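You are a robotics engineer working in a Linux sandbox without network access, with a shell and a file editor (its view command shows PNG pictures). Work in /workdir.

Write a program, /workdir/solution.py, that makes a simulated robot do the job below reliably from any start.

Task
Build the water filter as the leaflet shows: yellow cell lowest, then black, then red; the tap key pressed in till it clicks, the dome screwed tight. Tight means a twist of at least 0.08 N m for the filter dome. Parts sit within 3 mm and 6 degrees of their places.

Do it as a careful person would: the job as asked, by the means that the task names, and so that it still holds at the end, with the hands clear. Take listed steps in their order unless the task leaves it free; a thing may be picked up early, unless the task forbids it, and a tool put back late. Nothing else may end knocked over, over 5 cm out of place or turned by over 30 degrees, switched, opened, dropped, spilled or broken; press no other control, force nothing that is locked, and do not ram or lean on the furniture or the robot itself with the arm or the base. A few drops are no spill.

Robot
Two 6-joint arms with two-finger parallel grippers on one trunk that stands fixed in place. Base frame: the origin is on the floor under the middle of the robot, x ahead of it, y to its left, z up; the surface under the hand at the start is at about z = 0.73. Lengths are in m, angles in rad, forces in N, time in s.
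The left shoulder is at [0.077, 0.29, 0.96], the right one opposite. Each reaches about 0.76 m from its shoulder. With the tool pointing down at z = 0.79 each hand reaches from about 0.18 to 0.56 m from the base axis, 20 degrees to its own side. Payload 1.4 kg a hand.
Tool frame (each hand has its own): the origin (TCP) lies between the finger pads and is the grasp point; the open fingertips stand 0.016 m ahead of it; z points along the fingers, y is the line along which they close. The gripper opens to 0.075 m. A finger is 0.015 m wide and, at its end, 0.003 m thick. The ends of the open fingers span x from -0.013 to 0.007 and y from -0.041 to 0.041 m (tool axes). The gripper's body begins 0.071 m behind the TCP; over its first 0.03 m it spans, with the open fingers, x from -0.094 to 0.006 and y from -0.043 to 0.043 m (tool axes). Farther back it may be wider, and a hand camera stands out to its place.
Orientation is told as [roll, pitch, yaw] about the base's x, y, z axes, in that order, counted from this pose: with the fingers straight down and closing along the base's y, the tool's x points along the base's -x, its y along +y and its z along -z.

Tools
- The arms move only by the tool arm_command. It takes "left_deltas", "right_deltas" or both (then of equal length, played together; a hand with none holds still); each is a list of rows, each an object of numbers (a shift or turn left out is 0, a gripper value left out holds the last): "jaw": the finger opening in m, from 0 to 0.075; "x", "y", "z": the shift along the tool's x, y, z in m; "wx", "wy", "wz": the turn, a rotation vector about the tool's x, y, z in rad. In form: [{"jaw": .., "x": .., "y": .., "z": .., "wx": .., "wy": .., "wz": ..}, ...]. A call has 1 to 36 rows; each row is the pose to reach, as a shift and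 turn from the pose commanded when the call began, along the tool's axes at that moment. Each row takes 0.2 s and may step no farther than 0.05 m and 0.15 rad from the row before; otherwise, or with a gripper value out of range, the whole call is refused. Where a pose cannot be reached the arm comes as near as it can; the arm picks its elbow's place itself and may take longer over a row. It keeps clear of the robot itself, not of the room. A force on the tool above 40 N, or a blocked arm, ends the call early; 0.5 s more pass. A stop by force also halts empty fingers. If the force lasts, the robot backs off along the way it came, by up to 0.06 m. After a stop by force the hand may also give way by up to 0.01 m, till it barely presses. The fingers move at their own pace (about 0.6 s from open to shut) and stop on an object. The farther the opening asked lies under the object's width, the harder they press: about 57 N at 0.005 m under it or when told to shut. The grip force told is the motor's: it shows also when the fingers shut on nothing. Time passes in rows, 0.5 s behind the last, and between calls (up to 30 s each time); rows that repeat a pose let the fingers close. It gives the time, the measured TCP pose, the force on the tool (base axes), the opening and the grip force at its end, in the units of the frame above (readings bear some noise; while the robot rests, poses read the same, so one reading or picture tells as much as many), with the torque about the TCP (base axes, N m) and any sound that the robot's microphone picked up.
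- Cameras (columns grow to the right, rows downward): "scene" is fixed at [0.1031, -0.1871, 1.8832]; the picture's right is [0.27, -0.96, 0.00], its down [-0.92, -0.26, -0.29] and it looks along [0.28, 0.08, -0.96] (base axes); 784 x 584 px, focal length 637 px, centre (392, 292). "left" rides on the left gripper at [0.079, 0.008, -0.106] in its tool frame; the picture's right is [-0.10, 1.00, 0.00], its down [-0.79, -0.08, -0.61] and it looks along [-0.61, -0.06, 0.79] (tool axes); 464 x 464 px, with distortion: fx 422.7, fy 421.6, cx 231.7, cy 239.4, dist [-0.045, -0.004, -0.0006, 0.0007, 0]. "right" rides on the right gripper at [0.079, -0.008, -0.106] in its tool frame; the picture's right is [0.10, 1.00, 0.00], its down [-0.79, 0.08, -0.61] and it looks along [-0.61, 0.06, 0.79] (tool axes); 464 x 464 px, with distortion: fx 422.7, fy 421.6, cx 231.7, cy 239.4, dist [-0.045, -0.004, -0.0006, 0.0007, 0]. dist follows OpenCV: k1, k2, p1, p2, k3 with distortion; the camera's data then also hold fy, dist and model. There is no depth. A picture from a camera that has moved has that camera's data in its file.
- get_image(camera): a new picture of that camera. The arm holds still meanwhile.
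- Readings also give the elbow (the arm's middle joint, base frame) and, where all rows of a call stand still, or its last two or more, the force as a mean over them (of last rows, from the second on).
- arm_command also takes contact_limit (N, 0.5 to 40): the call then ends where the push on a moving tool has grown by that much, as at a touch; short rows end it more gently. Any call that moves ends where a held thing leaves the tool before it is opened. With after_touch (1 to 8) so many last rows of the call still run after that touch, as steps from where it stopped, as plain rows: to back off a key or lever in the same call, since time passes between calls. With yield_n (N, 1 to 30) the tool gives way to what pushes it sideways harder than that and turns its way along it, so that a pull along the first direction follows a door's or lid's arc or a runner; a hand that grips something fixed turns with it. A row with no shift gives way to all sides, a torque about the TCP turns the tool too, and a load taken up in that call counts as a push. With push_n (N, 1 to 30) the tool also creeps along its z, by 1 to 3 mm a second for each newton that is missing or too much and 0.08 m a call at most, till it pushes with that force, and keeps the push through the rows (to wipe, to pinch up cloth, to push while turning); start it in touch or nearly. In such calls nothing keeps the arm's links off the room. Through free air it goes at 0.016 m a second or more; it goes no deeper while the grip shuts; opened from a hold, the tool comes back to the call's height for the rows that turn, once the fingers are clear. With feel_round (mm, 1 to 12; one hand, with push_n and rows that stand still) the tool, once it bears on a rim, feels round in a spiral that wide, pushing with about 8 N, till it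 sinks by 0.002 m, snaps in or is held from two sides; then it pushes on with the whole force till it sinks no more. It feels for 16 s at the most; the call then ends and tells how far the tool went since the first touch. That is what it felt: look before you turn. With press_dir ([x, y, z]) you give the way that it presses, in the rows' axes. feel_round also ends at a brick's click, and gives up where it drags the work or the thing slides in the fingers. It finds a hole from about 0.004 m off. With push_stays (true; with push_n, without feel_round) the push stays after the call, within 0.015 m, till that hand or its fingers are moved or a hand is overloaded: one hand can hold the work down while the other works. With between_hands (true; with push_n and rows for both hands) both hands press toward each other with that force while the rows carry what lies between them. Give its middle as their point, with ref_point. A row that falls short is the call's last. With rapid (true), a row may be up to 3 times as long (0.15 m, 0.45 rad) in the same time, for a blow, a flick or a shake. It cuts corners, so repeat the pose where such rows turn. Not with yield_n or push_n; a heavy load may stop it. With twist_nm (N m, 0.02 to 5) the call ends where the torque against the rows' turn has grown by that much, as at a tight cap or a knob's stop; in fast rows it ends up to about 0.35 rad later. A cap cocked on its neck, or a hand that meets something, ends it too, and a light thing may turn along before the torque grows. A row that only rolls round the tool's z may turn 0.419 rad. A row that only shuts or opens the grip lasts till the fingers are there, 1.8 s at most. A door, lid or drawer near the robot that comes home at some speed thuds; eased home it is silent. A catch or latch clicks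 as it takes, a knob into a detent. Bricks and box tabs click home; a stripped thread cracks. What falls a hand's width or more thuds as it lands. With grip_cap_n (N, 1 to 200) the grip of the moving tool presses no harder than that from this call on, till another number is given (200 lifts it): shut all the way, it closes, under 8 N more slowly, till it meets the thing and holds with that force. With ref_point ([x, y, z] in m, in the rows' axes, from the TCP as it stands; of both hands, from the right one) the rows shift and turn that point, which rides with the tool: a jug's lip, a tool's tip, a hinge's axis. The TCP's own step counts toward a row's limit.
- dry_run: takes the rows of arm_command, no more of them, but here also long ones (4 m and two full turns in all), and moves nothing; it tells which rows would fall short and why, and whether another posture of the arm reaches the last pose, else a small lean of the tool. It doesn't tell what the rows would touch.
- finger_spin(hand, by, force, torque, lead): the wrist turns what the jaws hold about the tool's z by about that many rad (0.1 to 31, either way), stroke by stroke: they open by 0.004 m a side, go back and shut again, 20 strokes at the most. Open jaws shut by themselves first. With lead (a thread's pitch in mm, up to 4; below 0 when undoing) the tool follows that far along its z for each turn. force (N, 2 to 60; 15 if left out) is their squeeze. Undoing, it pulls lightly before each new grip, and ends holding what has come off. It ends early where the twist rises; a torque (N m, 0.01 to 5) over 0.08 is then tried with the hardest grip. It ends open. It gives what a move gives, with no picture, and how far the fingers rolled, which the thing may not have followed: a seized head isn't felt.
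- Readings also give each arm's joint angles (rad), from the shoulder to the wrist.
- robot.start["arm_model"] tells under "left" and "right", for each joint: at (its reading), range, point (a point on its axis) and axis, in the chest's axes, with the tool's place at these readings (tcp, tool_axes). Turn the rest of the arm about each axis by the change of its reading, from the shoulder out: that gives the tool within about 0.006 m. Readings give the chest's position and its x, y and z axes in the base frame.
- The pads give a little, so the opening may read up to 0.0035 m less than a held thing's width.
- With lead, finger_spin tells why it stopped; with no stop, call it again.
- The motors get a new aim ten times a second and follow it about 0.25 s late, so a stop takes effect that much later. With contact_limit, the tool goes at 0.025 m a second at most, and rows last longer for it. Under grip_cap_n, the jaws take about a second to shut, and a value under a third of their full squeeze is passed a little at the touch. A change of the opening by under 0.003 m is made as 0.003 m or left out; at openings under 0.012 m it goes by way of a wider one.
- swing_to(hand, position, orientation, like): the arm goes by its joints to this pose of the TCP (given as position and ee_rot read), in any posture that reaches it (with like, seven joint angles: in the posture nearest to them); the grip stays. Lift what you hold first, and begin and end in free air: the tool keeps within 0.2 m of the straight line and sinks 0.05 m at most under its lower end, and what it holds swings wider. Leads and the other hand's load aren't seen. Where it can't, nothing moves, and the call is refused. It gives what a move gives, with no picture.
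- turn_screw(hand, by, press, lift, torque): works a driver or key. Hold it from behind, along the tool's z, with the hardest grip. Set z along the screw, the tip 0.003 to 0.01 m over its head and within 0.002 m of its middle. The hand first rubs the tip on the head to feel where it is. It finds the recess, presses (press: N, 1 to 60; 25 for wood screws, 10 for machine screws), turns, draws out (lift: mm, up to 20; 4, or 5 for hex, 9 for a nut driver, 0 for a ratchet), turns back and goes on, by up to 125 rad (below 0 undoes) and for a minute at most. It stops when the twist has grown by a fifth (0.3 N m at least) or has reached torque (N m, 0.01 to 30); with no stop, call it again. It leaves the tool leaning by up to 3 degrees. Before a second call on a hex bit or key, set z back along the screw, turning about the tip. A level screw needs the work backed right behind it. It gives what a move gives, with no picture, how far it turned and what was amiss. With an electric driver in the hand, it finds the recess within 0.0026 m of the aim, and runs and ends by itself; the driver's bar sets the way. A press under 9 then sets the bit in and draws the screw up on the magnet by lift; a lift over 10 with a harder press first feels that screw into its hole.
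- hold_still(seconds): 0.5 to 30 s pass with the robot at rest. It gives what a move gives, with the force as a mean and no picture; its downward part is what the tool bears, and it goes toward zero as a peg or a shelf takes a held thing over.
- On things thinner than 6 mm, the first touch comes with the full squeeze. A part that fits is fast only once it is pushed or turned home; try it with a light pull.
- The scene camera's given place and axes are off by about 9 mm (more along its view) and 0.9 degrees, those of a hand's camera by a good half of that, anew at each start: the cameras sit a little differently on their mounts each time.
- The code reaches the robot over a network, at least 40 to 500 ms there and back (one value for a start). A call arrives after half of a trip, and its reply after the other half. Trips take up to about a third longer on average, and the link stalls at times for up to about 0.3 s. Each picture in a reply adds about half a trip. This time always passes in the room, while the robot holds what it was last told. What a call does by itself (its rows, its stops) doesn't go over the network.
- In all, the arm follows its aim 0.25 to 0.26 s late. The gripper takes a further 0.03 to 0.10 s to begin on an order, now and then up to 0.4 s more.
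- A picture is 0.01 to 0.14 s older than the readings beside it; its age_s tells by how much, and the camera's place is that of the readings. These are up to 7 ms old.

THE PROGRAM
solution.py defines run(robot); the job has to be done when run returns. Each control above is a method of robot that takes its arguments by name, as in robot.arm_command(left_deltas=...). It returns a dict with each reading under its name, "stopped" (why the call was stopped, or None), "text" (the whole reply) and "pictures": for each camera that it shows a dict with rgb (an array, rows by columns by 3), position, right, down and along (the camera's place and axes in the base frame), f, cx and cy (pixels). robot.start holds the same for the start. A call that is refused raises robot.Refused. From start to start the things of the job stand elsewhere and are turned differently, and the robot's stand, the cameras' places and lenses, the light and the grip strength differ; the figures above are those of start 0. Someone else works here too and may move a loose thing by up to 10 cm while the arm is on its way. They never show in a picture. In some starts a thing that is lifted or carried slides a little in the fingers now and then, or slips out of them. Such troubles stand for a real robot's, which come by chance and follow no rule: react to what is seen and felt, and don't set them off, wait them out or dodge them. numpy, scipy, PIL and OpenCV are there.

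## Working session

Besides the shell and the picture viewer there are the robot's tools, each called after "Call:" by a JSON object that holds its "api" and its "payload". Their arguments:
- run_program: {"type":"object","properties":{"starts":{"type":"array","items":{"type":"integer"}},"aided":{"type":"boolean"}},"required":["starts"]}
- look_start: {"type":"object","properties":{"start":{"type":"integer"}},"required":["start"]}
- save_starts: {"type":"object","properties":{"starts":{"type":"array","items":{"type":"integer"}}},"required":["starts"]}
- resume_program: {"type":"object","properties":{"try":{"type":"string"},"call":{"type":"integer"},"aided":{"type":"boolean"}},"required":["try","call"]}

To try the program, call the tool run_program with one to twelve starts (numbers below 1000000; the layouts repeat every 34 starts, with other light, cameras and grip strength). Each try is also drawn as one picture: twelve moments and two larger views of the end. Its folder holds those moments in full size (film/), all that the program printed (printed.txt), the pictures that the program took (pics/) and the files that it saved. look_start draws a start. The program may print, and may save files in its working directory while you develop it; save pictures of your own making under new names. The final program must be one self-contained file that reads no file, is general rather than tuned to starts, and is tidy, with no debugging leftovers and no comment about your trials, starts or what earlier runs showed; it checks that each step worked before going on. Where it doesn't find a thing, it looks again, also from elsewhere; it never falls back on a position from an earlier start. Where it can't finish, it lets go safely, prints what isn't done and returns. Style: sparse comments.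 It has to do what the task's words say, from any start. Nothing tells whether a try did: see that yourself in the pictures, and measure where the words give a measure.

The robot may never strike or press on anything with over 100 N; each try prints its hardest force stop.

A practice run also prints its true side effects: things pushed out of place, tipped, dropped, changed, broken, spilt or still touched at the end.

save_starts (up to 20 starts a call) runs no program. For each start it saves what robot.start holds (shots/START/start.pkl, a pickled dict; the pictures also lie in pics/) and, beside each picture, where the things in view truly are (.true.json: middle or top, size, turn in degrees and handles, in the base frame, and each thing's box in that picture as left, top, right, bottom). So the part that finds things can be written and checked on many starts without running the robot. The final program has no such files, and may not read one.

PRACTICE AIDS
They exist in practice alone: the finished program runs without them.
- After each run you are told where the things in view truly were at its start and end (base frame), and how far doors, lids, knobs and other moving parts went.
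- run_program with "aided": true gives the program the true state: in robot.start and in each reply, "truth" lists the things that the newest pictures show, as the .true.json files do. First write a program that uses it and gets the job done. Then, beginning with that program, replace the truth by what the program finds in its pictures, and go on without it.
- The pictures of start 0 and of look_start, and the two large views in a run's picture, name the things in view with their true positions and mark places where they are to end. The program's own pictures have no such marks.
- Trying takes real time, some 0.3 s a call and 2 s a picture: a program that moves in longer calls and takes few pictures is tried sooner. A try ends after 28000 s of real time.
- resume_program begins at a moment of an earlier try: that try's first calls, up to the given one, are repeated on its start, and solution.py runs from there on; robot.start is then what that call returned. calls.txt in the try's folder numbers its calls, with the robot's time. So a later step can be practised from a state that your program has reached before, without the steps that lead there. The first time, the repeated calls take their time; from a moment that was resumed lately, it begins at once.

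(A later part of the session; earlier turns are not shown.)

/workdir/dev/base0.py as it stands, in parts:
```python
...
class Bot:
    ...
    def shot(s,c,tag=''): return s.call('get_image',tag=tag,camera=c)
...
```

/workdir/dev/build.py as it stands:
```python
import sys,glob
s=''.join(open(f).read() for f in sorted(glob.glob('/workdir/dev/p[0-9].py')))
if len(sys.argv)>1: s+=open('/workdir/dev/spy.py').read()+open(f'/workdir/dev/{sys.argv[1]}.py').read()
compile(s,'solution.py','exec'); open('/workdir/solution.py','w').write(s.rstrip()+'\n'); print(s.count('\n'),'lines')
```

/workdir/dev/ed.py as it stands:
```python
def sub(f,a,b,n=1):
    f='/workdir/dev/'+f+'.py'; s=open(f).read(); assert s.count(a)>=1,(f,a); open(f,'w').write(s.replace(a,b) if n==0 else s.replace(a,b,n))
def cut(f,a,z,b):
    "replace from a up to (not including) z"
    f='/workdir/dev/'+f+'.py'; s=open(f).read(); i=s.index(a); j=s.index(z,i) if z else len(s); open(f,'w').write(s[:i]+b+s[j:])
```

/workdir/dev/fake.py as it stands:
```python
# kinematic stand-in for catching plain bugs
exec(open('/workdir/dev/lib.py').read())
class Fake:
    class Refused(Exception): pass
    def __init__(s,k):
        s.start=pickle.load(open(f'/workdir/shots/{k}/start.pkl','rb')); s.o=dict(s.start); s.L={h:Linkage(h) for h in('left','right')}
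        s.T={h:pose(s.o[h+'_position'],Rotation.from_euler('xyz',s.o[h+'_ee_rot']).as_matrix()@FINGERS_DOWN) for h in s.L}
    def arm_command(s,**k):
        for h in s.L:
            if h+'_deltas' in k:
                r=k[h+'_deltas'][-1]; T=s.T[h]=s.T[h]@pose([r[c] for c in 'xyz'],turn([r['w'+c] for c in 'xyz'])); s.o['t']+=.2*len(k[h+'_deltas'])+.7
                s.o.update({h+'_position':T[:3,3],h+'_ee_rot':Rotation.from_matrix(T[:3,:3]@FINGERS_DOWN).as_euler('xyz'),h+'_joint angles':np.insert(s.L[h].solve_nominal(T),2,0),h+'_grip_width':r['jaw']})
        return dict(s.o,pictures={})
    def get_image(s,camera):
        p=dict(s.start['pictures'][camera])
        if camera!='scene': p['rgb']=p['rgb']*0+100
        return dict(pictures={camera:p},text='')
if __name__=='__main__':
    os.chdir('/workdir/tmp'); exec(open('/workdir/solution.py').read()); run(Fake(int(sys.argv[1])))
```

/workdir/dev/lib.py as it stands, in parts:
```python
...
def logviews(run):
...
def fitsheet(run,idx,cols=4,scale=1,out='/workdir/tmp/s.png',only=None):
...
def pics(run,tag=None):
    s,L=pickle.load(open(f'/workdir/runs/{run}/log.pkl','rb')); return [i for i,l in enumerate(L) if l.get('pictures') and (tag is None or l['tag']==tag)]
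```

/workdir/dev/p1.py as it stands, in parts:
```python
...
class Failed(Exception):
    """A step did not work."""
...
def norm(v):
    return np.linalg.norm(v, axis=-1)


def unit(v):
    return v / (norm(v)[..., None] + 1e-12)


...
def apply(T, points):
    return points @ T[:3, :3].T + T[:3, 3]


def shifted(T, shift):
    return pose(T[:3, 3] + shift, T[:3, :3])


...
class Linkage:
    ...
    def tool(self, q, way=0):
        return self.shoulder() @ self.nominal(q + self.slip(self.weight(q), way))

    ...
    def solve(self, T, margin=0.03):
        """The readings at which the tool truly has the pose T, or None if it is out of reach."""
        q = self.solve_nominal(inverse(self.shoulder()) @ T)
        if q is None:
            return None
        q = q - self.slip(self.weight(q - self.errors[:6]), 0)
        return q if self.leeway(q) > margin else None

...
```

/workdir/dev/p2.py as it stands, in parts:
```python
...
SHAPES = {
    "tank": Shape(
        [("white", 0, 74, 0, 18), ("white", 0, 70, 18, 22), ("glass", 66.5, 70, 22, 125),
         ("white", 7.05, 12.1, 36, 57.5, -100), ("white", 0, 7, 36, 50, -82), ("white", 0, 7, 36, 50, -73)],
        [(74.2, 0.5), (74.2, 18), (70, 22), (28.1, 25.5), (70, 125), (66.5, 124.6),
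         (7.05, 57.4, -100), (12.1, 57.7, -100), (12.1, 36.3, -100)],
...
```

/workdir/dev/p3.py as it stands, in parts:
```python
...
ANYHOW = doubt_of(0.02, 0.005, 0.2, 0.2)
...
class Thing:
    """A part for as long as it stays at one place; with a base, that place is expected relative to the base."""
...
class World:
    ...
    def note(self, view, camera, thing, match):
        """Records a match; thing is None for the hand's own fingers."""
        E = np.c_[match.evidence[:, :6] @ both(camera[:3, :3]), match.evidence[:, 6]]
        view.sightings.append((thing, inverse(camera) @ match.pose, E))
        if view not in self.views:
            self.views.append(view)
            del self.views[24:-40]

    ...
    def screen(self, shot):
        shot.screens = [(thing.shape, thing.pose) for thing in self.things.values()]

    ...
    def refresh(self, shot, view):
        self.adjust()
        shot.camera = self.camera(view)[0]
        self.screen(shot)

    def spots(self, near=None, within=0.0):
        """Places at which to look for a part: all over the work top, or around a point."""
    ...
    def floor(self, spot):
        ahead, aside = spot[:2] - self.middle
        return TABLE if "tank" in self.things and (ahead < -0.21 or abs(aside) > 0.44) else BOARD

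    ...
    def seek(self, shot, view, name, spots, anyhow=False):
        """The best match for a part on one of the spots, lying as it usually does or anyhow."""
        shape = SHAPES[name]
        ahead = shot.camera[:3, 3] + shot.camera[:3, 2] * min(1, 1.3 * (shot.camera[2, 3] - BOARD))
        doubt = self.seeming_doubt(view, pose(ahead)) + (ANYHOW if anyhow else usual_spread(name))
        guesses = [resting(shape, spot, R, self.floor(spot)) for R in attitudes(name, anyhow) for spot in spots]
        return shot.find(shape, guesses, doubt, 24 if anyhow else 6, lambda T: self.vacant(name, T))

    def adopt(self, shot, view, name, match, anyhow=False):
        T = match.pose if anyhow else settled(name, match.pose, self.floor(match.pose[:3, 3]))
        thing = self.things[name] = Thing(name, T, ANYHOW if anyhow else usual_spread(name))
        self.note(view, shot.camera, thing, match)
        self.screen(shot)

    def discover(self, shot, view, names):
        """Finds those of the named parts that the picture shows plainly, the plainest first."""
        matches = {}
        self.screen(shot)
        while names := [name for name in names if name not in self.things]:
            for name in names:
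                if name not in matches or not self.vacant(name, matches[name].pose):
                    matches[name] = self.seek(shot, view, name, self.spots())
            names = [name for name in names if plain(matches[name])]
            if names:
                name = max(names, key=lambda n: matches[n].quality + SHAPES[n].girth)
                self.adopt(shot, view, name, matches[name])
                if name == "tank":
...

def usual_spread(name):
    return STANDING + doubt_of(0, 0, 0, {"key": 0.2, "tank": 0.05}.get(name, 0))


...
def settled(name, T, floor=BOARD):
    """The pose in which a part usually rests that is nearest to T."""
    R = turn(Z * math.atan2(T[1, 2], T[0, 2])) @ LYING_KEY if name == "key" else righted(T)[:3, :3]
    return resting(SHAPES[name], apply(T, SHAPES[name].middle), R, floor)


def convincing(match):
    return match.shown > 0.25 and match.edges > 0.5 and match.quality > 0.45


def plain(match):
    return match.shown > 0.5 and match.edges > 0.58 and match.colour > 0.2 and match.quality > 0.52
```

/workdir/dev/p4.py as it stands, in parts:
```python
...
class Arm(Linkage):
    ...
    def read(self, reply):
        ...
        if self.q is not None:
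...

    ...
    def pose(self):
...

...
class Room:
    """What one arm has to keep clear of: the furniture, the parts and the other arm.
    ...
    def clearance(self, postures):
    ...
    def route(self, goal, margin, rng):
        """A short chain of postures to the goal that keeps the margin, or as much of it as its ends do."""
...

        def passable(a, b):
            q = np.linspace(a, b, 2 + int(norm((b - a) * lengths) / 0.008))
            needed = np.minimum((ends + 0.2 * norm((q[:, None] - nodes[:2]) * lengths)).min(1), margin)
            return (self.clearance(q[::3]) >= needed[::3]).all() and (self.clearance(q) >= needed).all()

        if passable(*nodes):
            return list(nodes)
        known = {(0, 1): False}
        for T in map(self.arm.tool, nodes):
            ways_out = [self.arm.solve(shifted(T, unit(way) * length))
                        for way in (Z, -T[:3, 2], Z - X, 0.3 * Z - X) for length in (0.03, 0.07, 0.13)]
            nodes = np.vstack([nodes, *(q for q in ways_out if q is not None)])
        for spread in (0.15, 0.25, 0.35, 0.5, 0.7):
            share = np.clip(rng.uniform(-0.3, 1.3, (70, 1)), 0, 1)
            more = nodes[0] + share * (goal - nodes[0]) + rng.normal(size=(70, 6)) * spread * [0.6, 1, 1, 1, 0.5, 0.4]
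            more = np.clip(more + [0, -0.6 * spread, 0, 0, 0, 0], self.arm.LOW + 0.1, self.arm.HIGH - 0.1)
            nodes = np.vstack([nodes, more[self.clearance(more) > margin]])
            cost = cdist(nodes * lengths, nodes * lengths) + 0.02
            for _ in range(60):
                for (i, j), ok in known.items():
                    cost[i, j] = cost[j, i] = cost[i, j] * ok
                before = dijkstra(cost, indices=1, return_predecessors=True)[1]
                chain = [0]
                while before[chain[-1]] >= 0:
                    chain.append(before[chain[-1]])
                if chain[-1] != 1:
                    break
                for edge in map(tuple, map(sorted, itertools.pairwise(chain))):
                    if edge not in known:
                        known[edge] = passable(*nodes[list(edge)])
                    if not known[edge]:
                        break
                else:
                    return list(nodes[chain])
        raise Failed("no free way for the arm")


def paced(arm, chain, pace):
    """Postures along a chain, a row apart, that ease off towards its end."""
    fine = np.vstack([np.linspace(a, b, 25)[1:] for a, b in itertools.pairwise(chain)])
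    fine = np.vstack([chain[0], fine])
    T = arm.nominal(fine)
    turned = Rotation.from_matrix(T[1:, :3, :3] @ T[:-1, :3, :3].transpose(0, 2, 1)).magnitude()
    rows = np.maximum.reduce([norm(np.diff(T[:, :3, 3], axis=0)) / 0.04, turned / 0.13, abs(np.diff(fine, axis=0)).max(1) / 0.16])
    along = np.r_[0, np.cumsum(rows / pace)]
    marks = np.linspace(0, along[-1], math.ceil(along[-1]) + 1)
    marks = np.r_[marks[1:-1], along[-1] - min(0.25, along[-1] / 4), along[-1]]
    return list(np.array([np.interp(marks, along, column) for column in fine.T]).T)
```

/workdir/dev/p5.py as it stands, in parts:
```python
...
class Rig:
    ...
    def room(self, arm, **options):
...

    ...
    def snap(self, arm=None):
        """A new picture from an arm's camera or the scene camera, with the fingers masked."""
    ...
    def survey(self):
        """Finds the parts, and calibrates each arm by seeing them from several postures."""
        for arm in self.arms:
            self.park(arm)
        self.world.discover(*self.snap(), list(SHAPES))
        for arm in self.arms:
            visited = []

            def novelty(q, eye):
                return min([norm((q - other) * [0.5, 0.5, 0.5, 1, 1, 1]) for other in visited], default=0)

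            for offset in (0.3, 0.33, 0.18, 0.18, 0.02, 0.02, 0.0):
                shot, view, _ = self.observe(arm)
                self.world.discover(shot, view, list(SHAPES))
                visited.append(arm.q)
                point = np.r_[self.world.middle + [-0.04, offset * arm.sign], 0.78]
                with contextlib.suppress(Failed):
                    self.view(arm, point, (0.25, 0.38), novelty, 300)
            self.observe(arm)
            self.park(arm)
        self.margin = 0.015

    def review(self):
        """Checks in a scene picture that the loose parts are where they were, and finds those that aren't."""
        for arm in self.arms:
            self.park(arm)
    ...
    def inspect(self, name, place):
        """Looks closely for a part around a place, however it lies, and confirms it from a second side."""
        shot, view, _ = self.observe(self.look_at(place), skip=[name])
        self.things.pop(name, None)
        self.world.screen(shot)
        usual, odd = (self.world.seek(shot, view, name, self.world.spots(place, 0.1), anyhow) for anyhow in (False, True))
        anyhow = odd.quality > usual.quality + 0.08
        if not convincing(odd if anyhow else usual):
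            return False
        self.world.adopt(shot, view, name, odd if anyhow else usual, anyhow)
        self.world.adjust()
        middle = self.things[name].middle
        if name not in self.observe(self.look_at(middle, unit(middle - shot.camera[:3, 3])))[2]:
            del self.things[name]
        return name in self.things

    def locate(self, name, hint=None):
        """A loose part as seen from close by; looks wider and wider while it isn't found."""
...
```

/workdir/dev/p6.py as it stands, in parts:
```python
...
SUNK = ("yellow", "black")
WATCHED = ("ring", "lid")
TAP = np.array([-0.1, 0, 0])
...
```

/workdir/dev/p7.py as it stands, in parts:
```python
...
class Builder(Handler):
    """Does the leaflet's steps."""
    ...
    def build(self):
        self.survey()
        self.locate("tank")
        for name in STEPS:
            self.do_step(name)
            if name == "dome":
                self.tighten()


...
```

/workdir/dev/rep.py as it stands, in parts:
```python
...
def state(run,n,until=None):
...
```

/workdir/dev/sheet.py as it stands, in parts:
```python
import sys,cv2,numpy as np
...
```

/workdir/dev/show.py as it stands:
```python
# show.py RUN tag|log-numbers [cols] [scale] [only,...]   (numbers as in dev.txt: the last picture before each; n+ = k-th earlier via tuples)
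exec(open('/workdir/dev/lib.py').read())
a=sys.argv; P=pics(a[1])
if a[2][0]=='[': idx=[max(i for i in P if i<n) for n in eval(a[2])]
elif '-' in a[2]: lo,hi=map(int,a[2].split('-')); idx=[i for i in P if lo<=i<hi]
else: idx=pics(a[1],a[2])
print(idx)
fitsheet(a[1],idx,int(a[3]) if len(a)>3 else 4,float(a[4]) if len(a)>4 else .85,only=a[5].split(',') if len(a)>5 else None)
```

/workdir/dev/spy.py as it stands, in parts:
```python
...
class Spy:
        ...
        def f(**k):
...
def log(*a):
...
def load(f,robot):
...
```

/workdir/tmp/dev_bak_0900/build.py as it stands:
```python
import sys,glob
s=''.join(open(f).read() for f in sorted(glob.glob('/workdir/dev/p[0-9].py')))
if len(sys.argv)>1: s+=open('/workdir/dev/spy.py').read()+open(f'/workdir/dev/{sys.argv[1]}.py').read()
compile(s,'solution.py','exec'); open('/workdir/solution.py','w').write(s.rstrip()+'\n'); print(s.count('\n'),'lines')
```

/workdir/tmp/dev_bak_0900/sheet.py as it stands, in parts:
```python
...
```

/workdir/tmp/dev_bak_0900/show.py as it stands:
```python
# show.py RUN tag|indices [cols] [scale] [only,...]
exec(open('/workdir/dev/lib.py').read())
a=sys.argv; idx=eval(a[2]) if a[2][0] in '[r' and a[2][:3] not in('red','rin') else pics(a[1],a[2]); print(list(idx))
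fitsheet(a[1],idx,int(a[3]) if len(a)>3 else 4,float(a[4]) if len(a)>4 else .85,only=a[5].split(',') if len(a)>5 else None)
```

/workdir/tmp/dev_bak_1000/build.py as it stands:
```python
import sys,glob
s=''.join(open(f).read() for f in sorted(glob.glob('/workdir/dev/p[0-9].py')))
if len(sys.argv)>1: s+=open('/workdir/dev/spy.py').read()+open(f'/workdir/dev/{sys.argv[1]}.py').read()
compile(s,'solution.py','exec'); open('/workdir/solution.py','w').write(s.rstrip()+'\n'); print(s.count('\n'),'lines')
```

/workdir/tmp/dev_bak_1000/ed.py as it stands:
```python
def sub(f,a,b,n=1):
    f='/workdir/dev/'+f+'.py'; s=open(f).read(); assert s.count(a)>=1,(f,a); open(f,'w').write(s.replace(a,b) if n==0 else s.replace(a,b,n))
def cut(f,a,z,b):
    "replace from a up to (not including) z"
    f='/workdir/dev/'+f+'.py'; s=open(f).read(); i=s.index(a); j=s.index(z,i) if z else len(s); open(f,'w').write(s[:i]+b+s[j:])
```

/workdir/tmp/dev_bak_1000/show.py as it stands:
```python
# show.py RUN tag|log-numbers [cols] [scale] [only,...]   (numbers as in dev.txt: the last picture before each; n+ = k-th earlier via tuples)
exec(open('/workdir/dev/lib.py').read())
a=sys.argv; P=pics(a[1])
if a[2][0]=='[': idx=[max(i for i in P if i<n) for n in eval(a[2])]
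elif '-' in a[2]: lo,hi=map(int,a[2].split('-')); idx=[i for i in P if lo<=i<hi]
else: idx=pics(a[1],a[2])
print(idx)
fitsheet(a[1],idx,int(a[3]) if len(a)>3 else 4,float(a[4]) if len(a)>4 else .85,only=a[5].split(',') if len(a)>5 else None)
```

```bash
cd /workdir; for s in 0 4 9 18; do echo "--- $s"; sed -n '1,/tank is not/p' runs/012_start$s/dev.txt | cut -c1-150; done; tail -8 runs/012_start9/dev.txt | cut -c1-150; python - <<'E'
exec(open('/workdir/dev/lib.py').read())
r='012_start0'; a=pics(r,'deck'); print(a[:8]); fitsheet(r,a[1:5],4,.8,only=['tank','deck'])
E
```

```text
--- 0
[35 76s] survey missing []
[36 76s] == key
[42 87s]  pick key right awk 0.00 w 12.5/12.5 [-1.2 -0.4 -3.4]
[50 98s]   gauge 2 SLID [  0.1   0.2   0.5 -28.9  14.7   1. ]
[58 107s]   gauge 2  [-0.9 -0.1  0.5 -1.9 -7.1 -8.4]
[59 112s]  handed over w 6.9 [ -0.2  -0.1   0.6  -1.9 -11.   -8.4]
[69 129s]  enter lean 0 depth 9.5 short -0.2 [-0.4  0.3  3.7 -3.7]
[73 134s]    [txt] heard: snap
[74 135s]  press True [ 0.3 -0.   0.5  0.2  0.7  0.4] -12.5
[77 138s]  check key True [ -0.3   0.9   0.8 -19.3  12.8] true ([-100, 0, 0], 0, 89.0)
[77 138s] == case
[84 151s]  pick case left awk 0.38 w 12.5/12.5 [-0.6  0.1  0.7]
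[93 165s]  enter lean 0 depth 3.5 short -0.6 [-0.7  0.8  1.8 -0.5]
[96 169s]  check case True [ 0.1  0.5 -1.2  3.7 -0.4] true ([0, 1, -17], 0, -105.0)
[96 169s] == deck
[103 182s]  pick deck left awk 0.38 w 48.5/48.5 [-1.8 -0.7 -4.3]
[106 186s]   FAIL in fit : the tank is not where it was @ ['fit:1801', 'insert:1729']
--- 4
[35 81s] survey missing ['case']
[36 81s] == key
[43 95s]  pick key right awk 0.00 w 12.4/12.4 [-0.6  0.3 -1.5]
[48 105s]   gauge 2 SLID [ 0.2 -0.2  0.7 41.4 25.4 -4.9]
[62 124s]  handed over w 7.0 [-1.6  0.3 -0.1 -0.6 -3.3  9.6]
[65 129s]   gauge 1  [  0.1  -0.8  -0.8  -4.8  -2.5 -19.4]
[72 142s]  enter lean 0 depth 9.5 short -0.0 [-1.2 -0.6 -7.9 -3.1]
[76 147s]    [txt] heard: snap
[77 148s]  press True [-0.6 -0.1  0.1 -0.   7.3  1.1] -12.5
[80 151s]  check key True [-1.2  2.8  1.9 -5.4 46.1] true ([-100, 0, 0], 0, 91.0)
[80 151s] == case
[82 155s]   FAIL in fit : the case lies where it can't be taken @ ['fit:1799', 'relocate:1561']
[90 176s]  inspect case [ 0.392 -0.123  0.766] False False ([117, 166, -39], 0, 102.0)
[95 226s]  inspect case [0.642 0.218 0.764] True ('tilt 0', array([117.9, 165.7, -39. ])) ([117, 166, -39], 0, 102.0)
[100 233s]  pick case left awk 0.50 w 12.8/12.8 [0.5 1.7 1.7]
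[109 248s]  enter lean 0 depth 3.5 short -1.2 [-1.3 -0.1  2.6  1.6]
[114 254s]  check case True [ 0.4  0.1 -0.8  5.  -5.5] true ([0, 0, -17], 0, 87.0)
[114 254s] == deck
[118 261s]   FAIL in pick : the deck is not where it was @ ['pick:1462']
[127 286s]  inspect deck [0.424 0.191 0.755] True ('tilt 0', array([-99.5, 138.5, -49.3])) ([-100, 138, -49], 0, -31.0)
[132 295s]  pick deck left awk 0.50 w 48.8/48.8 [-0.1  0.5 -4.2]
[135 300s]   FAIL in fit : the tank is not where it was @ ['fit:1801', 'insert:1729']
--- 9
[35 86s] survey missing []
[36 86s] == key
[45 104s]  pick key right awk 0.27 w 12.5/12.5 [-2.6 -1.3  7.2]
[46 104s]   gauge 1  [ 2.5 -0.  -0.5 -8.5 16.2 -0.1]
[50 114s]   gauge 2  [ -1.8   0.4   0.7  15.8  -6.1 -12. ]
[64 136s]  handed over w 7.3 [ 0.3  0.1 -0.1  7.2  0.7 15. ]
[65 136s]   FAIL in fit : no free way for the arm @ ['fit:1801', 'insert:1726', 'travel:1192', 'route:1140']
[72 151s]  put down key [0.506 0.243 0.763] tilt 0.32
[78 196s]  inspect key [0.484 0.219 0.752] True ('tilt 108', array([  9.2, 217.1, -52.4])) ([9, 217, -52], 108, 127.0)
[83 207s]  pick key left awk 0.00 w 12.5/12.5 [ 0.6  0.7 -1.1]
[88 216s]   gauge 2 SLID [ -0.7  -0.    2.5 -16.   35.9   0. ]
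[101 236s]  handed over w 7.0 [-1.6  0.  -1.  -2.9 -4.5 -7.3]
[102 236s]   FAIL in fit : no free way for the arm @ ['fit:1801', 'insert:1726', 'travel:1192', 'route:1140']
[111 252s]  put down key [ 0.429 -0.181  0.762] tilt 0.31
[117 297s]  inspect key [ 0.394 -0.192  0.752] True ('tilt 108', array([ -79.5, -193.8,  -52.4])) ([-79, -195, -52], 108, 118.0)
[123 310s]  pick key right awk 0.00 w 12.5/12.5 [ 0.3 -0.5  1.5]
[128 319s]   gauge 2  [ -0.5   0.    1.1  -0.7  24.3 -12.9]
[131 322s]   gauge 2 SLID [  0.4   0.4  -0.9 -26.7 -12.7   1.2]
[139 333s]   gauge 2  [  0.9   0.1   0.5  -9.1  -0.7 -11.3]
[140 339s]  handed over w 7.3 [ -0.1   0.1   0.4  -9.1   1.  -11.3]
[150 358s]  enter lean 0 depth 9.5 short -1.0 [-0.1  0.6 -3.9 -8.1]
[154 364s]    [txt] heard: snap
[155 365s]  press True [ 0.4  0.1  1.  -0.7  2.4  1.8] -12.5
[158 368s]  check key True [ -0.3   1.4   1.2 -27.2  -0.3] true ([-100, 0, 0], 1, -90.0)
[158 368s] == case
[168 389s]  pick case left awk 0.38 w 12.7/12.7 [ 0.9  2.3 -3. ]
[176 404s]  enter lean 0 depth 3.5 short -0.2 [-0.7  0.3 -0.1  3.2]
[179 408s]  check case True [ 0.5 -0.3 -1.9  5.5 -5.3] true ([-1, 0, -17], 0, -133.0)
[179 408s] == deck
[187 425s]  pick deck left awk 0.38 w 48.5/48.5 [-0.1 -0.6 -4.5]
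[190 429s]   FAIL in fit : the tank is not where it was @ ['fit:1801', 'insert:1729']
--- 18
[35 87s] survey missing []
[36 87s] == key
[43 102s]  pick key right awk 0.10 w 12.5/12.5 [-0.4 -0.9  5.4]
[61 132s]  handed over w 7.0 [ 0.4 -0.2  0.7 -0.4 -0.5 -9.5]
[66 139s]   gauge 1 SLID [ 0.5 -0.2  0.2  4.8 -7.  18.4]
[69 147s]  enter lean 0 depth 9.5 short -0.1 [ 0.8  1.4  0.6 -6.7]
[73 152s]    [txt] heard: snap
[74 153s]  press True [-0.   0.4  0.3 -0.9 -0.8  3.5] -12.5
[77 156s]  check key True [ -0.2   1.9   1.5 -16.5 -10.4] true ([-100, 0, 0], 1, 92.0)
[77 156s] == case
[84 171s]  pick case right awk 0.50 w 12.7/12.7 [-0.4  0.2  0.8]
[87 175s]   gauge 1 SLID [ -1.8   0.    2.6  -6.2 -92.5   2.8]
[91 184s]  enter lean 0 depth 3.5 short 0.5 [-1.2  0.2  0.1  1.7]
[94 188s]  check case True [ 0.1 -0.1 -0.3 -3.6  1.1] true ([0, 0, -17], 0, 152.0)
[94 188s] == deck
[101 202s]  pick deck left awk 0.50 w 48.6/48.6 [0.7 0.3 1.4]
[104 207s]   FAIL in fit : the tank is not where it was @ ['fit:1801', 'insert:1729']
[316 714s]   FAIL in fit : the tank is not where it was @ ['fit:1801', 'insert:1729']
[323 727s]  put down deck [0.356 0.218 0.755] tilt 0.00
[329 745s]  inspect deck [0.355 0.218 0.756] True ('tilt 0', array([-118.1,  216.9,  -49.1])) ([-120, 216, -49], 0, 22.0)
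[334 755s]  pick deck left awk 0.38 w 48.5/49.5 [-0.8  0.3 -2. ]
[335 755s]   gauge 0  [-0. -0. -0.  0. -0.  0.]
[336 756s]    [stop] stopped in row 1 (left hand): the held thing left the tool; the commanded pose is now the measured one
[336 756s]   FAIL in fit : the deck slipped out of the fingers @ ['fit:1801', 'insert:1726', 'travel:1193', '_follow:1892']
[339 762s]   FAIL in do_step : the deck could not be fitted @ ['do_step:1820']
[97, 99, 103, 105, 108, 114, 116, 118]
```

View /workdir/tmp/s.png

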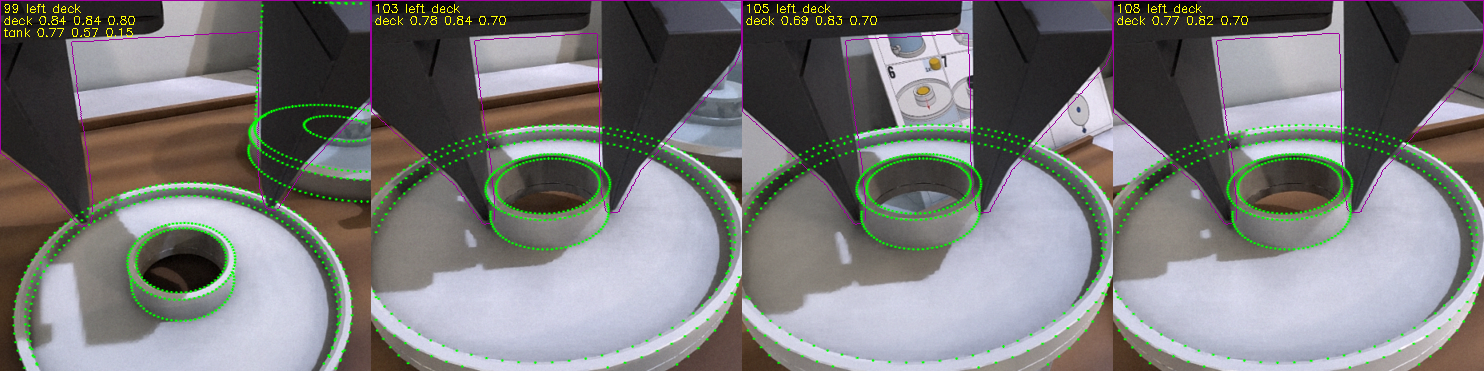

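```bash
cd /workdir; cat > tmp/a1.py <<'E'
exec(open('/workdir/dev/lib.py').read()); exec(open('/workdir/dev/rep.py').read())
b=state(sys.argv[1],int(sys.argv[2]),'Room.route'); (goal,margin,rng),_,room=b.halt; arm=room.arm
print(arm.side,arm.q,goal,room.clearance([arm.q,goal]),arm.pose[:3,3],arm.tool(goal)[:3,3],arm.other.pose[:3,3])
T=arm.tool(goal)
for way in (Z, -T[:3, 2], Z - X, 0.3 * Z - X):
  for l in (.01,.03,.07,.13):
    q=arm.solve(shifted(T,unit(way)*l)); print(way.round(1),l,None if q is None else (room.clearance(np.linspace(goal,q,8))*1e3).round(0))
for s in range(5):
    try: print(len(room.route(goal,margin,np.random.default_rng(s))))
    except Failed as e: print(e)
E
python tmp/a1.py 012_start9 65
```

```text
left [ 0.639  0.089  2.457 -0.871  1.585  1.119] [ 0.7111  0.646   1.3761  0.9764  1.326  -0.851 ] [0.0328 0.0185] [ 0.395  -0.0087  1.0248] [0.374  0.0055 0.8761] [ 0.2369 -0.4826  1.0212]
[0. 0. 1.] 0.01 [18. 18. 18. 18. 18. 19. 19. 19.]
[0. 0. 1.] 0.03 [18. 18. 18. 18. 19. 20. 22. 21.]
[0. 0. 1.] 0.07 [19. 18. 19. 20. 22. 22. 21. 21.]
[0. 0. 1.] 0.13 None
[-0.   0.3  1. ] 0.01 [18. 18. 18. 18. 18. 18. 18. 18.]
[-0.   0.3  1. ] 0.03 [18. 18. 18. 18. 19. 20. 20. 19.]
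[-0.   0.3  1. ] 0.07 [18. 18. 19. 21. 19. 18. 16. 15.]
[-0.   0.3  1. ] 0.13 [18. 17. 18. 21. 19. 18. 16. 15.]
[-1.  0.  1.] 0.01 [18. 20. 21. 22. 21. 20. 20. 19.]
[-1.  0.  1.] 0.03 [18. 21. 20. 17. 15. 12. 10.  7.]
[-1.  0.  1.] 0.07 [19. 19. 13.  8.  2. -3. -1.  3.]
[-1.  0.  1.] 0.13 [19. 15.  5. -4.  1.  6. 12.  3.]
[-1.   0.   0.3] 0.01 [18. 20. 21. 22. 21. 20. 19. 18.]
[-1.   0.   0.3] 0.03 [18. 22. 19. 16. 13. 10.  7.  4.]
[-1.   0.   0.3] 0.07 [19. 18. 11.  4. -2. -3.  1.  4.]
[-1.   0.   0.3] 0.13 [ 19.  12.  -0.  -4.   3.   9.   3. -10.]
no free way for the arm
4
4
no free way for the arm
no free way for the arm
```

```bash
cd /workdir; cat > tmp/e.py <<'E'
exec(open('/workdir/dev/ed.py').read())
cut('p4','        known = {(0, 1): False}','def paced','''        for T in map(self.arm.tool, nodes):
            ways_out = [self.arm.solve(shifted(T, unit(way) * length))
                        for way in (Z, -T[:3, 2], Z - X, 0.3 * Z - X) for length in (0.03, 0.07, 0.13)]
            nodes = np.vstack([nodes, *(q for q in ways_out if q is not None)])
        cost, checked, seeds = np.zeros((0, 0)), set(), nodes
        for spread in (0.15, 0.25, 0.15, 0.35, 0.25, 0.5, 0.7):
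            a, b = seeds[rng.integers(len(seeds), size=(2, 70))]
            more = a + rng.uniform(0, 0.6, (70, 1)) * (b - a) + rng.normal(size=(70, 6)) * spread * [0.6, 1, 1, 1, 0.6, 0.6]
            more = np.clip(more + [0, -0.6 * spread, 0, 0, 0, 0], self.arm.LOW + 0.1, self.arm.HIGH - 0.1)
            nodes = np.vstack([nodes, more[self.clearance(more) > margin]])
            before, cost = cost, cdist(nodes * lengths, nodes * lengths) ** (1 + spread) + 0.02
            cost[:len(before), :len(before)] *= before > 0
            for _ in range(120):
                towards_goal = dijkstra(cost, indices=1, return_predecessors=True)[1]
                chain = [0]
                while towards_goal[chain[-1]] >= 0:
                    chain.append(towards_goal[chain[-1]])
                if chain[-1] != 1:
                    break
                for i, j in itertools.pairwise(chain):
                    if (i, j) not in checked and not passable(nodes[i], nodes[j]):
                        cost[i, j] = cost[j, i] = 0
                        break
                    checked.add((i, j))
                else:
                    return list(nodes[chain])
        if margin > 0.008:
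            return self.route(goal, margin / 2, rng)
        raise Failed("no free way for the arm")


''')
sub('p6','WATCHED = ("ring", "lid")','WATCHED = ("deck", "ring", "lid")')
E
python tmp/e.py; cat >> tmp/a1.py <<'E'
for s in range(5,15):
    t0=time.time(); r0=Room.route; ms=[]
    def rr(s,g,m,r): ms.append(m); return r0(s,g,m,r)
    Room.route=rr; c=room.route(goal,margin,np.random.default_rng(s)); Room.route=r0; print(len(c),len(paced(arm,c,1)),ms,round(time.time()-t0,2))
E
python tmp/a1.py 012_start9 65 | tail -15;  python tmp/a1.py 012_start9 102 | tail -10
```

```text
6
6
5
4
7
6 23 [0.015] 0.89
4 23 [0.015] 0.41
6 26 [0.015] 1.71
4 22 [0.015] 0.3
4 23 [0.015] 0.36
6 23 [0.015] 1.16
7 25 [0.015] 1.62
6 24 [0.015] 0.87
6 25 [0.015] 1.91
6 22 [0.015] 0.92
6 19 [0.015] 0.87
4 22 [0.015] 0.41
4 19 [0.015] 0.03
4 20 [0.015] 0.39
6 22 [0.015] 0.45
5 20 [0.015] 0.44
6 21 [0.015] 1.29
4 20 [0.015] 0.03
6 21 [0.015] 1.05
4 21 [0.015] 0.07
```

```bash
cd /workdir; cat > tmp/f1.py <<'E'
exec(open('/workdir/dev/lib.py').read())
F=pickle.load(open(f'runs/{sys.argv[1]}/fits.pkl','rb')); lo,hi=map(int,sys.argv[3].split('-'))
for i,n,rel,e,c,sh,cam,_ in F:
    if n in sys.argv[2].split(',') and lo<=i<hi and e>.4: print(i,n,'S' if cam[2,3]>1.4 else 'h',(apply(cam@rel,SHAPES[n].middle)*1e3).round(),'%.2f %.2f %.2f'%(e,c,sh))
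E
python tmp/f1.py 012_start4 case,dome,tank 0-83; python dev/show.py 012_start4 "[3,36,82]" 3 1 case,dome
```

```text
2 tank S [508.  71. 828.] 0.77 0.93 1.00
2 case S [ 355. -150.  856.] 0.72 0.91 1.00
2 dome S [ 379. -104.  792.] 0.99 0.76 1.00
3 tank h [506.  63. 791.] 0.80 0.91 0.43
9 tank h [520.  57. 804.] 0.67 0.74 0.89
11 tank h [520.  56. 804.] 0.89 0.78 0.50
13 tank h [520.  56. 804.] 0.77 0.94 0.79
15 tank h [523.  56. 806.] 0.72 0.88 0.86
17 tank h [521.  57. 804.] 0.78 0.89 0.84
17 dome h [ 389. -116.  772.] 0.87 0.64 0.48
21 tank h [519.  48. 806.] 0.79 0.82 0.76
21 dome h [ 387. -124.  772.] 0.96 0.82 0.93
23 dome h [ 386. -123.  772.] 1.00 0.67 0.33
23 case h [ 395. -113.  765.] 0.64 -0.01 0.24
25 tank h [522.  53. 804.] 0.77 0.94 0.30
25 dome h [ 387. -121.  773.] 0.98 0.72 0.84
27 tank h [520.  53. 804.] 0.75 0.96 0.38
27 dome h [ 387. -122.  773.] 0.97 0.72 1.00
29 tank h [521.  52. 805.] 0.79 0.82 0.88
31 tank h [522.  52. 805.] 0.80 0.74 0.90
31 dome h [ 388. -122.  772.] 0.95 0.97 0.30
33 tank h [521.  53. 805.] 0.72 0.84 0.85
35 tank S [521.  51. 805.] 0.76 0.93 1.00
35 dome S [ 389. -122.  770.] 1.00 0.73 1.00
36 tank S [521.  51. 805.] 0.77 0.93 1.00
36 dome S [ 389. -122.  770.] 0.99 0.74 1.00
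38 tank h [523.  52. 805.] 0.85 0.92 0.24
38 dome h [ 390. -122.  771.] 0.98 0.87 0.40
38 case h [ 393. -124.  766.] 0.91 0.14 0.39
43 tank h [523.  52. 805.] 0.81 0.92 0.20
43 dome h [ 389. -123.  772.] 0.92 0.81 0.37
43 case h [ 393. -125.  767.] 0.98 0.13 0.32
46 tank h [522.  54. 805.] 0.75 0.94 0.89
50 tank h [522.  53. 805.] 0.77 0.96 0.84
59 tank h [522.  52. 804.] 0.75 0.96 0.88
64 tank h [525.  55. 805.] 0.77 0.88 0.48
66 tank h [525.  53. 805.] 0.75 0.85 0.45
79 tank h [524.  51. 805.] 0.74 0.90 0.45
79 dome h [ 390. -123.  772.] 0.80 0.69 0.31
81 tank S [523.  51. 805.] 0.76 0.92 0.96
81 dome S [ 390. -122.  771.] 0.99 0.75 0.93
[2, 35, 81]
```

View /workdir/tmp/s.png

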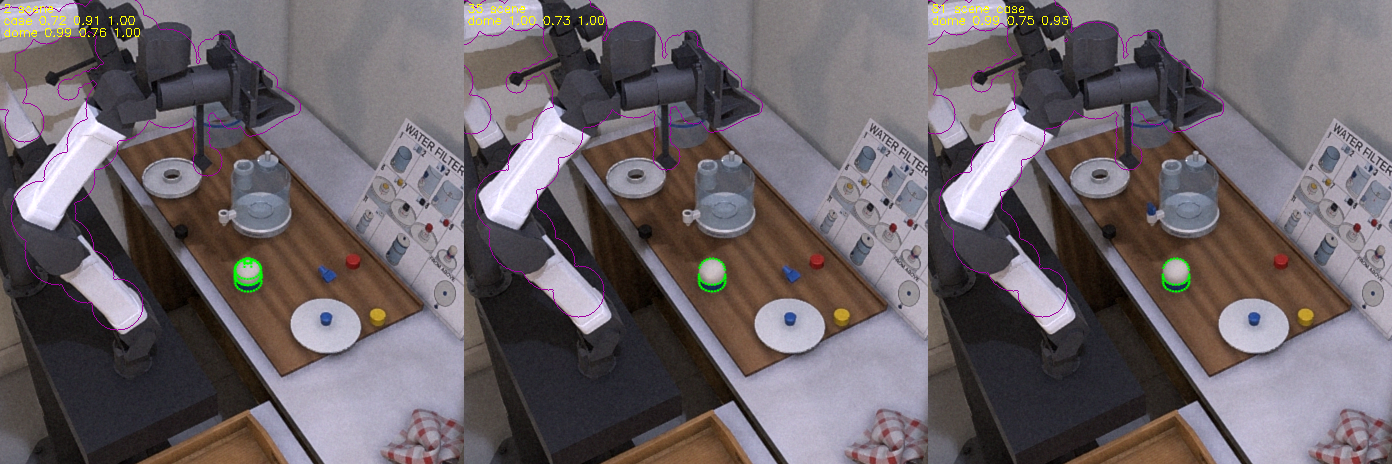

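```bash
cd /workdir; cat > tmp/e.py <<'E'
exec(open('/workdir/dev/ed.py').read())
cut('p3','    def adopt(','def usual_spread','''    def adopt(self, shot, view, name, match, anyhow=False):
        T = match.pose if anyhow else settled(name, match.pose, self.floor(match.pose[:3, 3]))
        thing = self.things[name] = Thing(name, T, ANYHOW if anyhow else usual_spread(name))
        self.note(view, shot.camera, thing, match)
        self.refresh(shot, view)
        if name == "tank":
            self.middle = thing.pose[:2, 3].copy()

    def discover(self, shot, view):
        """Finds the missing parts that the picture shows plainly, the plainest first."""
        self.screen(shot)
        matches = {name: self.seek(shot, view, name, self.spots()) for name in SHAPES if name not in self.things}
        for name in sorted(matches, key=lambda n: -matches[n].quality - SHAPES[n].girth):
            if plain(matches[name]) and plain(match := self.seek(shot, view, name, self.spots())):
                self.adopt(shot, view, name, match)


''')
sub('p3','return match.shown > 0.25 and match.edges > 0.5 and match.quality > 0.45','return match.shown > 0.25 and match.edges > 0.5 and match.colour > 0.16 and match.quality > 0.45')
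sub('p5','self.world.discover(*self.snap(), list(SHAPES))','self.world.discover(*self.snap())')
sub('p5','self.world.discover(shot, view, list(SHAPES))','self.world.discover(shot, view)',0)
sub('p5','''        self.margin = 0.015
''','''        self.margin = 0.015
        for name in SHAPES:
            if name not in self.things or not self.things[name].close_looks:
                self.locate(name)
''')
cut('p5','        usual, odd = (self','        middle = self.things[name].middle','''        spots = self.world.spots(place, 0.1)
        match, anyhow = self.world.seek(shot, view, name, spots), False
        if not plain(match) or match.edges < 0.75:
            if (odd := self.world.seek(shot, view, name, spots, anyhow=True)).quality > match.quality + 0.08:
                match, anyhow = odd, True
        if not convincing(match):
            return False
        self.world.adopt(shot, view, name, match, anyhow)
''')
sub('p7','''        self.survey()
        self.locate("tank")
''','''        self.survey()
''')
sub('p5','''            if name not in self.things or not self.things[name].close_looks:
                self.locate(name)
''','''            if name not in self.things or not self.things[name].close_looks:
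                with contextlib.nullcontext() if name == "tank" else contextlib.suppress(Failed):
                    self.locate(name)
''')
E
python tmp/e.py; cat > tmp/a5.py <<'E'
exec(open('/workdir/dev/lib.py').read())
exec(open('/workdir/dev/fake.py').read().split("if __name__")[0].split('\n',2)[2])
for run in sys.argv[1:]:
    s,V=logviews(run); f=Fake(0); f.start=s; r=Builder(f); v=V[0]; L=pickle.load(open(f'runs/{run}/log.pkl','rb'))[1]
    for a in r.arms: a.read(L[v['i']-1])
    f.get_image=lambda camera:dict(pictures={camera:v['pic']}); t0=time.time()
    r.world.discover(*r.snap()); T=v['truth']; D={n:t.middle-T[n]['centre']-[.019*(n=='tank'),0,0] for n,t in r.things.items()}; o=np.median(list(D.values()),0)
    print(run,round(time.time()-t0),'missing',[n for n in SHAPES if n not in D],'off',{n:round(norm(d-o)*1e3) for n,d in D.items() if norm(d-o)>.008})
E
python tmp/a5.py 012_start{0,4,9,18} 011_start{3,4,12,14,26}
```

```text
012_start0 25 missing [] off {}
012_start4 24 missing ['ring'] off {}
012_start9 35 missing ['red'] off {}
012_start18 32 missing [] off {}
011_start3 23 missing ['ring'] off {}
011_start4 20 missing ['tank', 'key', 'deck', 'black', 'dome'] off {}
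011_start12 35 missing ['ring'] off {}
011_start14 39 missing [] off {}
011_start26 21 missing ['deck', 'ring'] off {}
```

```bash
cd /workdir; python dev/build.py x6
```

```text
1959 lines
```

Call:
{"api": "run_program", "payload": {"starts": [0,4,9,18], "aided": true}}

```text
start 0: the program ran to its end; ended at 574 s after 299 calls; force stops 0; side effects: none; picture: runs/013_start0/film.png
truly, at the start (base frame, m): mineral stone case middle [0.52, 0.14, 0.765], turned -90.0 degrees; filter deck middle [0.385, 0.175, 0.755], turned -90.0 degrees; cartridge sleeve middle [0.303, -0.02, 0.774], turned 49.0 degrees; sand cell middle [0.319, -0.194, 0.752], turned -147.0 degrees; charcoal cell middle [0.585, -0.145, 0.752], turned 146.0 degrees; resin cell middle [0.581, -0.255, 0.752], turned -18.0 degrees; tank ring middle [0.385, 0.363, 0.784], turned -84.0 degrees; tank lid middle [0.452, -0.419, 0.761], turned -134.0 degrees; tap key middle [0.365, -0.25, 0.752], turned -9.0 degrees; filter dome middle [0.489, -0.141, 0.771], turned 179.0 degrees; filter tank middle [0.461, 0.0, 0.804], turned -90.0 degrees; teak board middle [0.46, 0.0, 0.742], turned -90.0 degrees; red checked towel middle [0.424, -0.737, 0.751], its own corners [[0.417, -0.645, 0.731], [0.355, -0.778, 0.731], [0.43, -0.826, 0.741], [0.454, -0.665, 0.731]], 25% lying open; wooden tray middle [-0.02, -0.615, 0.741], turned 0.0 degrees
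truly, at the end (base frame, m): filter deck middle [0.48, -0.001, 0.872], turned -105.0 degrees; cartridge sleeve middle [0.479, 0.0, 0.866], turned 18.0 degrees; charcoal cell middle [0.479, 0.0, 0.868], turned 175.0 degrees; resin cell middle [0.581, -0.255, 0.752], turned -18.0 degrees; tank ring middle [0.385, 0.363, 0.784], turned -84.0 degrees; tank lid middle [0.452, -0.419, 0.761], turned -134.0 degrees; tap key middle [0.38, 0.0, 0.804], turned 89.0 degrees; filter dome middle [0.489, -0.141, 0.771], turned 179.0 degrees
the deck is not where it was; trying again
the black does not sit right; trying again
the black did not come to lie well in the fingers; trying again
the black did not come to lie well in the fingers; trying again
the black did not come to lie well in the fingers; trying again
the black did not come to lie well in the fingers; trying again
the black did not come to lie well in the fingers; trying again
the black did not come to lie well in the fingers; trying again
the black did not come to lie well in the fingers; trying again
Stopped: the black could not be fitted. Not done: black, red, dome, ring, lid.
cpu 101

start 4: the program ran to its end; ended at 650 s after 356 calls; force stops 0; side effects: none; picture: runs/013_start4/film.png
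truly, at the start (base frame, m): mineral stone case middle [0.647, 0.216, 0.765], turned 102.0 degrees; filter deck middle [0.403, 0.282, 0.755], turned -32.0 degrees; cartridge sleeve middle [0.555, 0.178, 0.774], turned -93.0 degrees; sand cell middle [0.579, -0.36, 0.752], turned 97.0 degrees; charcoal cell middle [0.336, 0.09, 0.752], turned -169.0 degrees; resin cell middle [0.63, -0.197, 0.752], turned 22.0 degrees; tank ring middle [0.608, 0.411, 0.784], turned -109.0 degrees; tank lid middle [0.472, -0.323, 0.761], turned -93.0 degrees; tap key middle [0.557, -0.198, 0.752], turned 14.0 degrees; filter dome middle [0.397, -0.125, 0.771], turned -164.0 degrees; filter tank middle [0.511, 0.05, 0.804], turned -90.0 degrees; teak board middle [0.51, 0.05, 0.742], turned -90.0 degrees; wooden tray middle [0.03, -0.565, 0.741], turned 0.0 degrees; red checked towel middle [0.474, -0.687, 0.751], its own corners [[0.467, -0.595, 0.731], [0.405, -0.728, 0.731], [0.48, -0.776, 0.741], [0.504, -0.615, 0.731]], 25% lying open
truly, at the end (base frame, m): mineral stone case middle [0.529, 0.051, 0.787], turned 87.0 degrees; filter deck middle [0.53, 0.05, 0.872], turned -65.0 degrees; cartridge sleeve middle [0.53, 0.05, 0.866], turned -74.0 degrees; resin cell middle [0.63, -0.197, 0.752], turned 22.0 degrees; tank ring middle [0.608, 0.411, 0.784], turned -109.0 degrees; tank lid middle [0.472, -0.323, 0.761], turned -93.0 degrees; tap key middle [0.43, 0.052, 0.805], turned 89.0 degrees; filter dome middle [0.397, -0.125, 0.771], turned -164.0 degrees; filter tank middle [0.511, 0.051, 0.804], turned -91.0 degrees; teak board middle [0.51, 0.05, 0.742], turned -90.0 degrees
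the case is not where it was; trying again
the deck slipped out of the fingers; trying again
the black does not sit right; trying again
the black did not come to lie well in the fingers; trying again
the black did not come to lie well in the fingers; trying again
the black did not come to lie well in the fingers; trying again
the black did not come to lie well in the fingers; trying again
the black did not come to lie well in the fingers; trying again
the black did not come to lie well in the fingers; trying again
the black did not come to lie well in the fingers; trying again
Stopped: the black could not be fitted. Not done: black, red, dome, ring, lid.
cpu 102

start 9: the program ran to its end; ended at 597 s after 287 calls; force stops 0; side effects: none; picture: runs/013_start9/film.png
truly, at the start (base frame, m): mineral stone case middle [0.586, 0.165, 0.765], turned -117.0 degrees; filter deck middle [0.355, 0.222, 0.755], turned 23.0 degrees; cartridge sleeve middle [0.285, 0.059, 0.774], turned 100.0 degrees; sand cell middle [0.591, -0.38, 0.752], turned -19.0 degrees; charcoal cell middle [0.58, -0.131, 0.752], turned 73.0 degrees; resin cell middle [0.514, -0.443, 0.746], turned 22.0 degrees; tank ring middle [0.413, 0.409, 0.784], turned 85.0 degrees; tank lid middle [0.337, -0.304, 0.761], turned 120.0 degrees; tap key middle [0.447, -0.146, 0.752], turned -35.0 degrees; filter dome middle [0.562, -0.198, 0.771], turned 81.0 degrees; filter tank middle [0.461, 0.0, 0.804], turned -90.0 degrees; teak board middle [0.46, 0.0, 0.742], turned -90.0 degrees; red checked towel middle [0.424, -0.737, 0.751], its own corners [[0.417, -0.645, 0.731], [0.355, -0.778, 0.731], [0.43, -0.826, 0.741], [0.454, -0.665, 0.731]], 25% lying open
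truly, at the end (base frame, m): filter deck middle [0.481, -0.001, 0.872], turned 8.0 degrees; cartridge sleeve middle [0.48, -0.001, 0.866], turned 176.0 degrees; charcoal cell middle [0.481, 0.0, 0.868], turned -49.0 degrees; resin cell middle [0.514, -0.443, 0.746], turned 22.0 degrees; tank ring middle [0.413, 0.409, 0.784], turned 85.0 degrees; tank lid middle [0.337, -0.304, 0.761], turned 120.0 degrees; tap key middle [0.38, 0.0, 0.804], turned 90.0 degrees; filter dome middle [0.562, -0.198, 0.771], turned 81.0 degrees; red checked towel middle [0.424, -0.737, 0.751], its own corners [[0.417, -0.645, 0.731], [0.355, -0.778, 0.731], [0.43, -0.826, 0.741], [0.454, -0.665, 0.731]], 25% lying open; wooden tray middle [-0.02, -0.615, 0.741], turned 0.0 degrees
the black is not where it was; trying again
the black is not where it was; trying again
the black is not where it was; trying again
the black is not where it was; trying again
the black is not where it was; trying again
the black slipped out of the fingers; trying again
the black does not sit right; trying again
the black did not come to lie well in the fingers; trying again
Stopped: the black could not be fitted. Not done: black, red, dome, ring, lid.
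cpu 101

start 18: the program ran to its end; ended at 891 s after 423 calls; force stops 0; side effects: none; picture: runs/013_start18/film.png
truly, at the start (base frame, m): mineral stone case middle [0.485, -0.152, 0.765], turned 136.0 degrees; filter deck middle [0.439, 0.208, 0.755], turned -8.0 degrees; cartridge sleeve middle [0.65, 0.147, 0.774], turned 78.0 degrees; sand cell middle [0.373, -0.206, 0.752], turned 98.0 degrees; charcoal cell middle [0.386, -0.306, 0.752], turned -125.0 degrees; resin cell middle [0.577, -0.133, 0.752], turned 118.0 degrees; tank ring middle [0.469, 0.406, 0.784], turned -115.0 degrees; tank lid middle [0.51, -0.394, 0.761], turned 166.0 degrees; tap key middle [0.342, 0.067, 0.752], turned -26.0 degrees; filter dome middle [0.335, -0.086, 0.771], turned -113.0 degrees; filter tank middle [0.511, 0.0, 0.804], turned -90.0 degrees; teak board middle [0.51, 0.0, 0.742], turned -90.0 degrees; red checked towel middle [0.474, -0.737, 0.751], its own corners [[0.467, -0.645, 0.731], [0.405, -0.778, 0.731], [0.481, -0.826, 0.741], [0.504, -0.665, 0.731]], 25% lying open
truly, at the end (base frame, m): filter deck middle [0.53, -0.001, 0.872], turned -37.0 degrees; cartridge sleeve middle [0.531, -0.001, 0.866], turned 66.0 degrees; sand cell middle [0.532, -0.002, 0.848], turned 109.0 degrees; charcoal cell middle [0.386, -0.306, 0.752], turned -125.0 degrees; resin cell middle [0.577, -0.133, 0.752], turned 118.0 degrees; tank ring middle [0.469, 0.406, 0.784], turned -115.0 degrees; tank lid middle [0.523, -0.346, 0.761], turned 165.0 degrees; tap key middle [0.43, 0.0, 0.804], turned 92.0 degrees; filter dome middle [0.335, -0.086, 0.771], turned -113.0 degrees
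the yellow does not sit right; trying again
the yellow was not found; trying again
the yellow was not found; trying again
the yellow was not found; trying again
the yellow was not found; trying again
the yellow was not found; trying again
the yellow was not found; trying again
the yellow was not found; trying again
Stopped: the yellow could not be fitted. Not done: yellow, black, red, dome, ring, lid.
cpu 194
```

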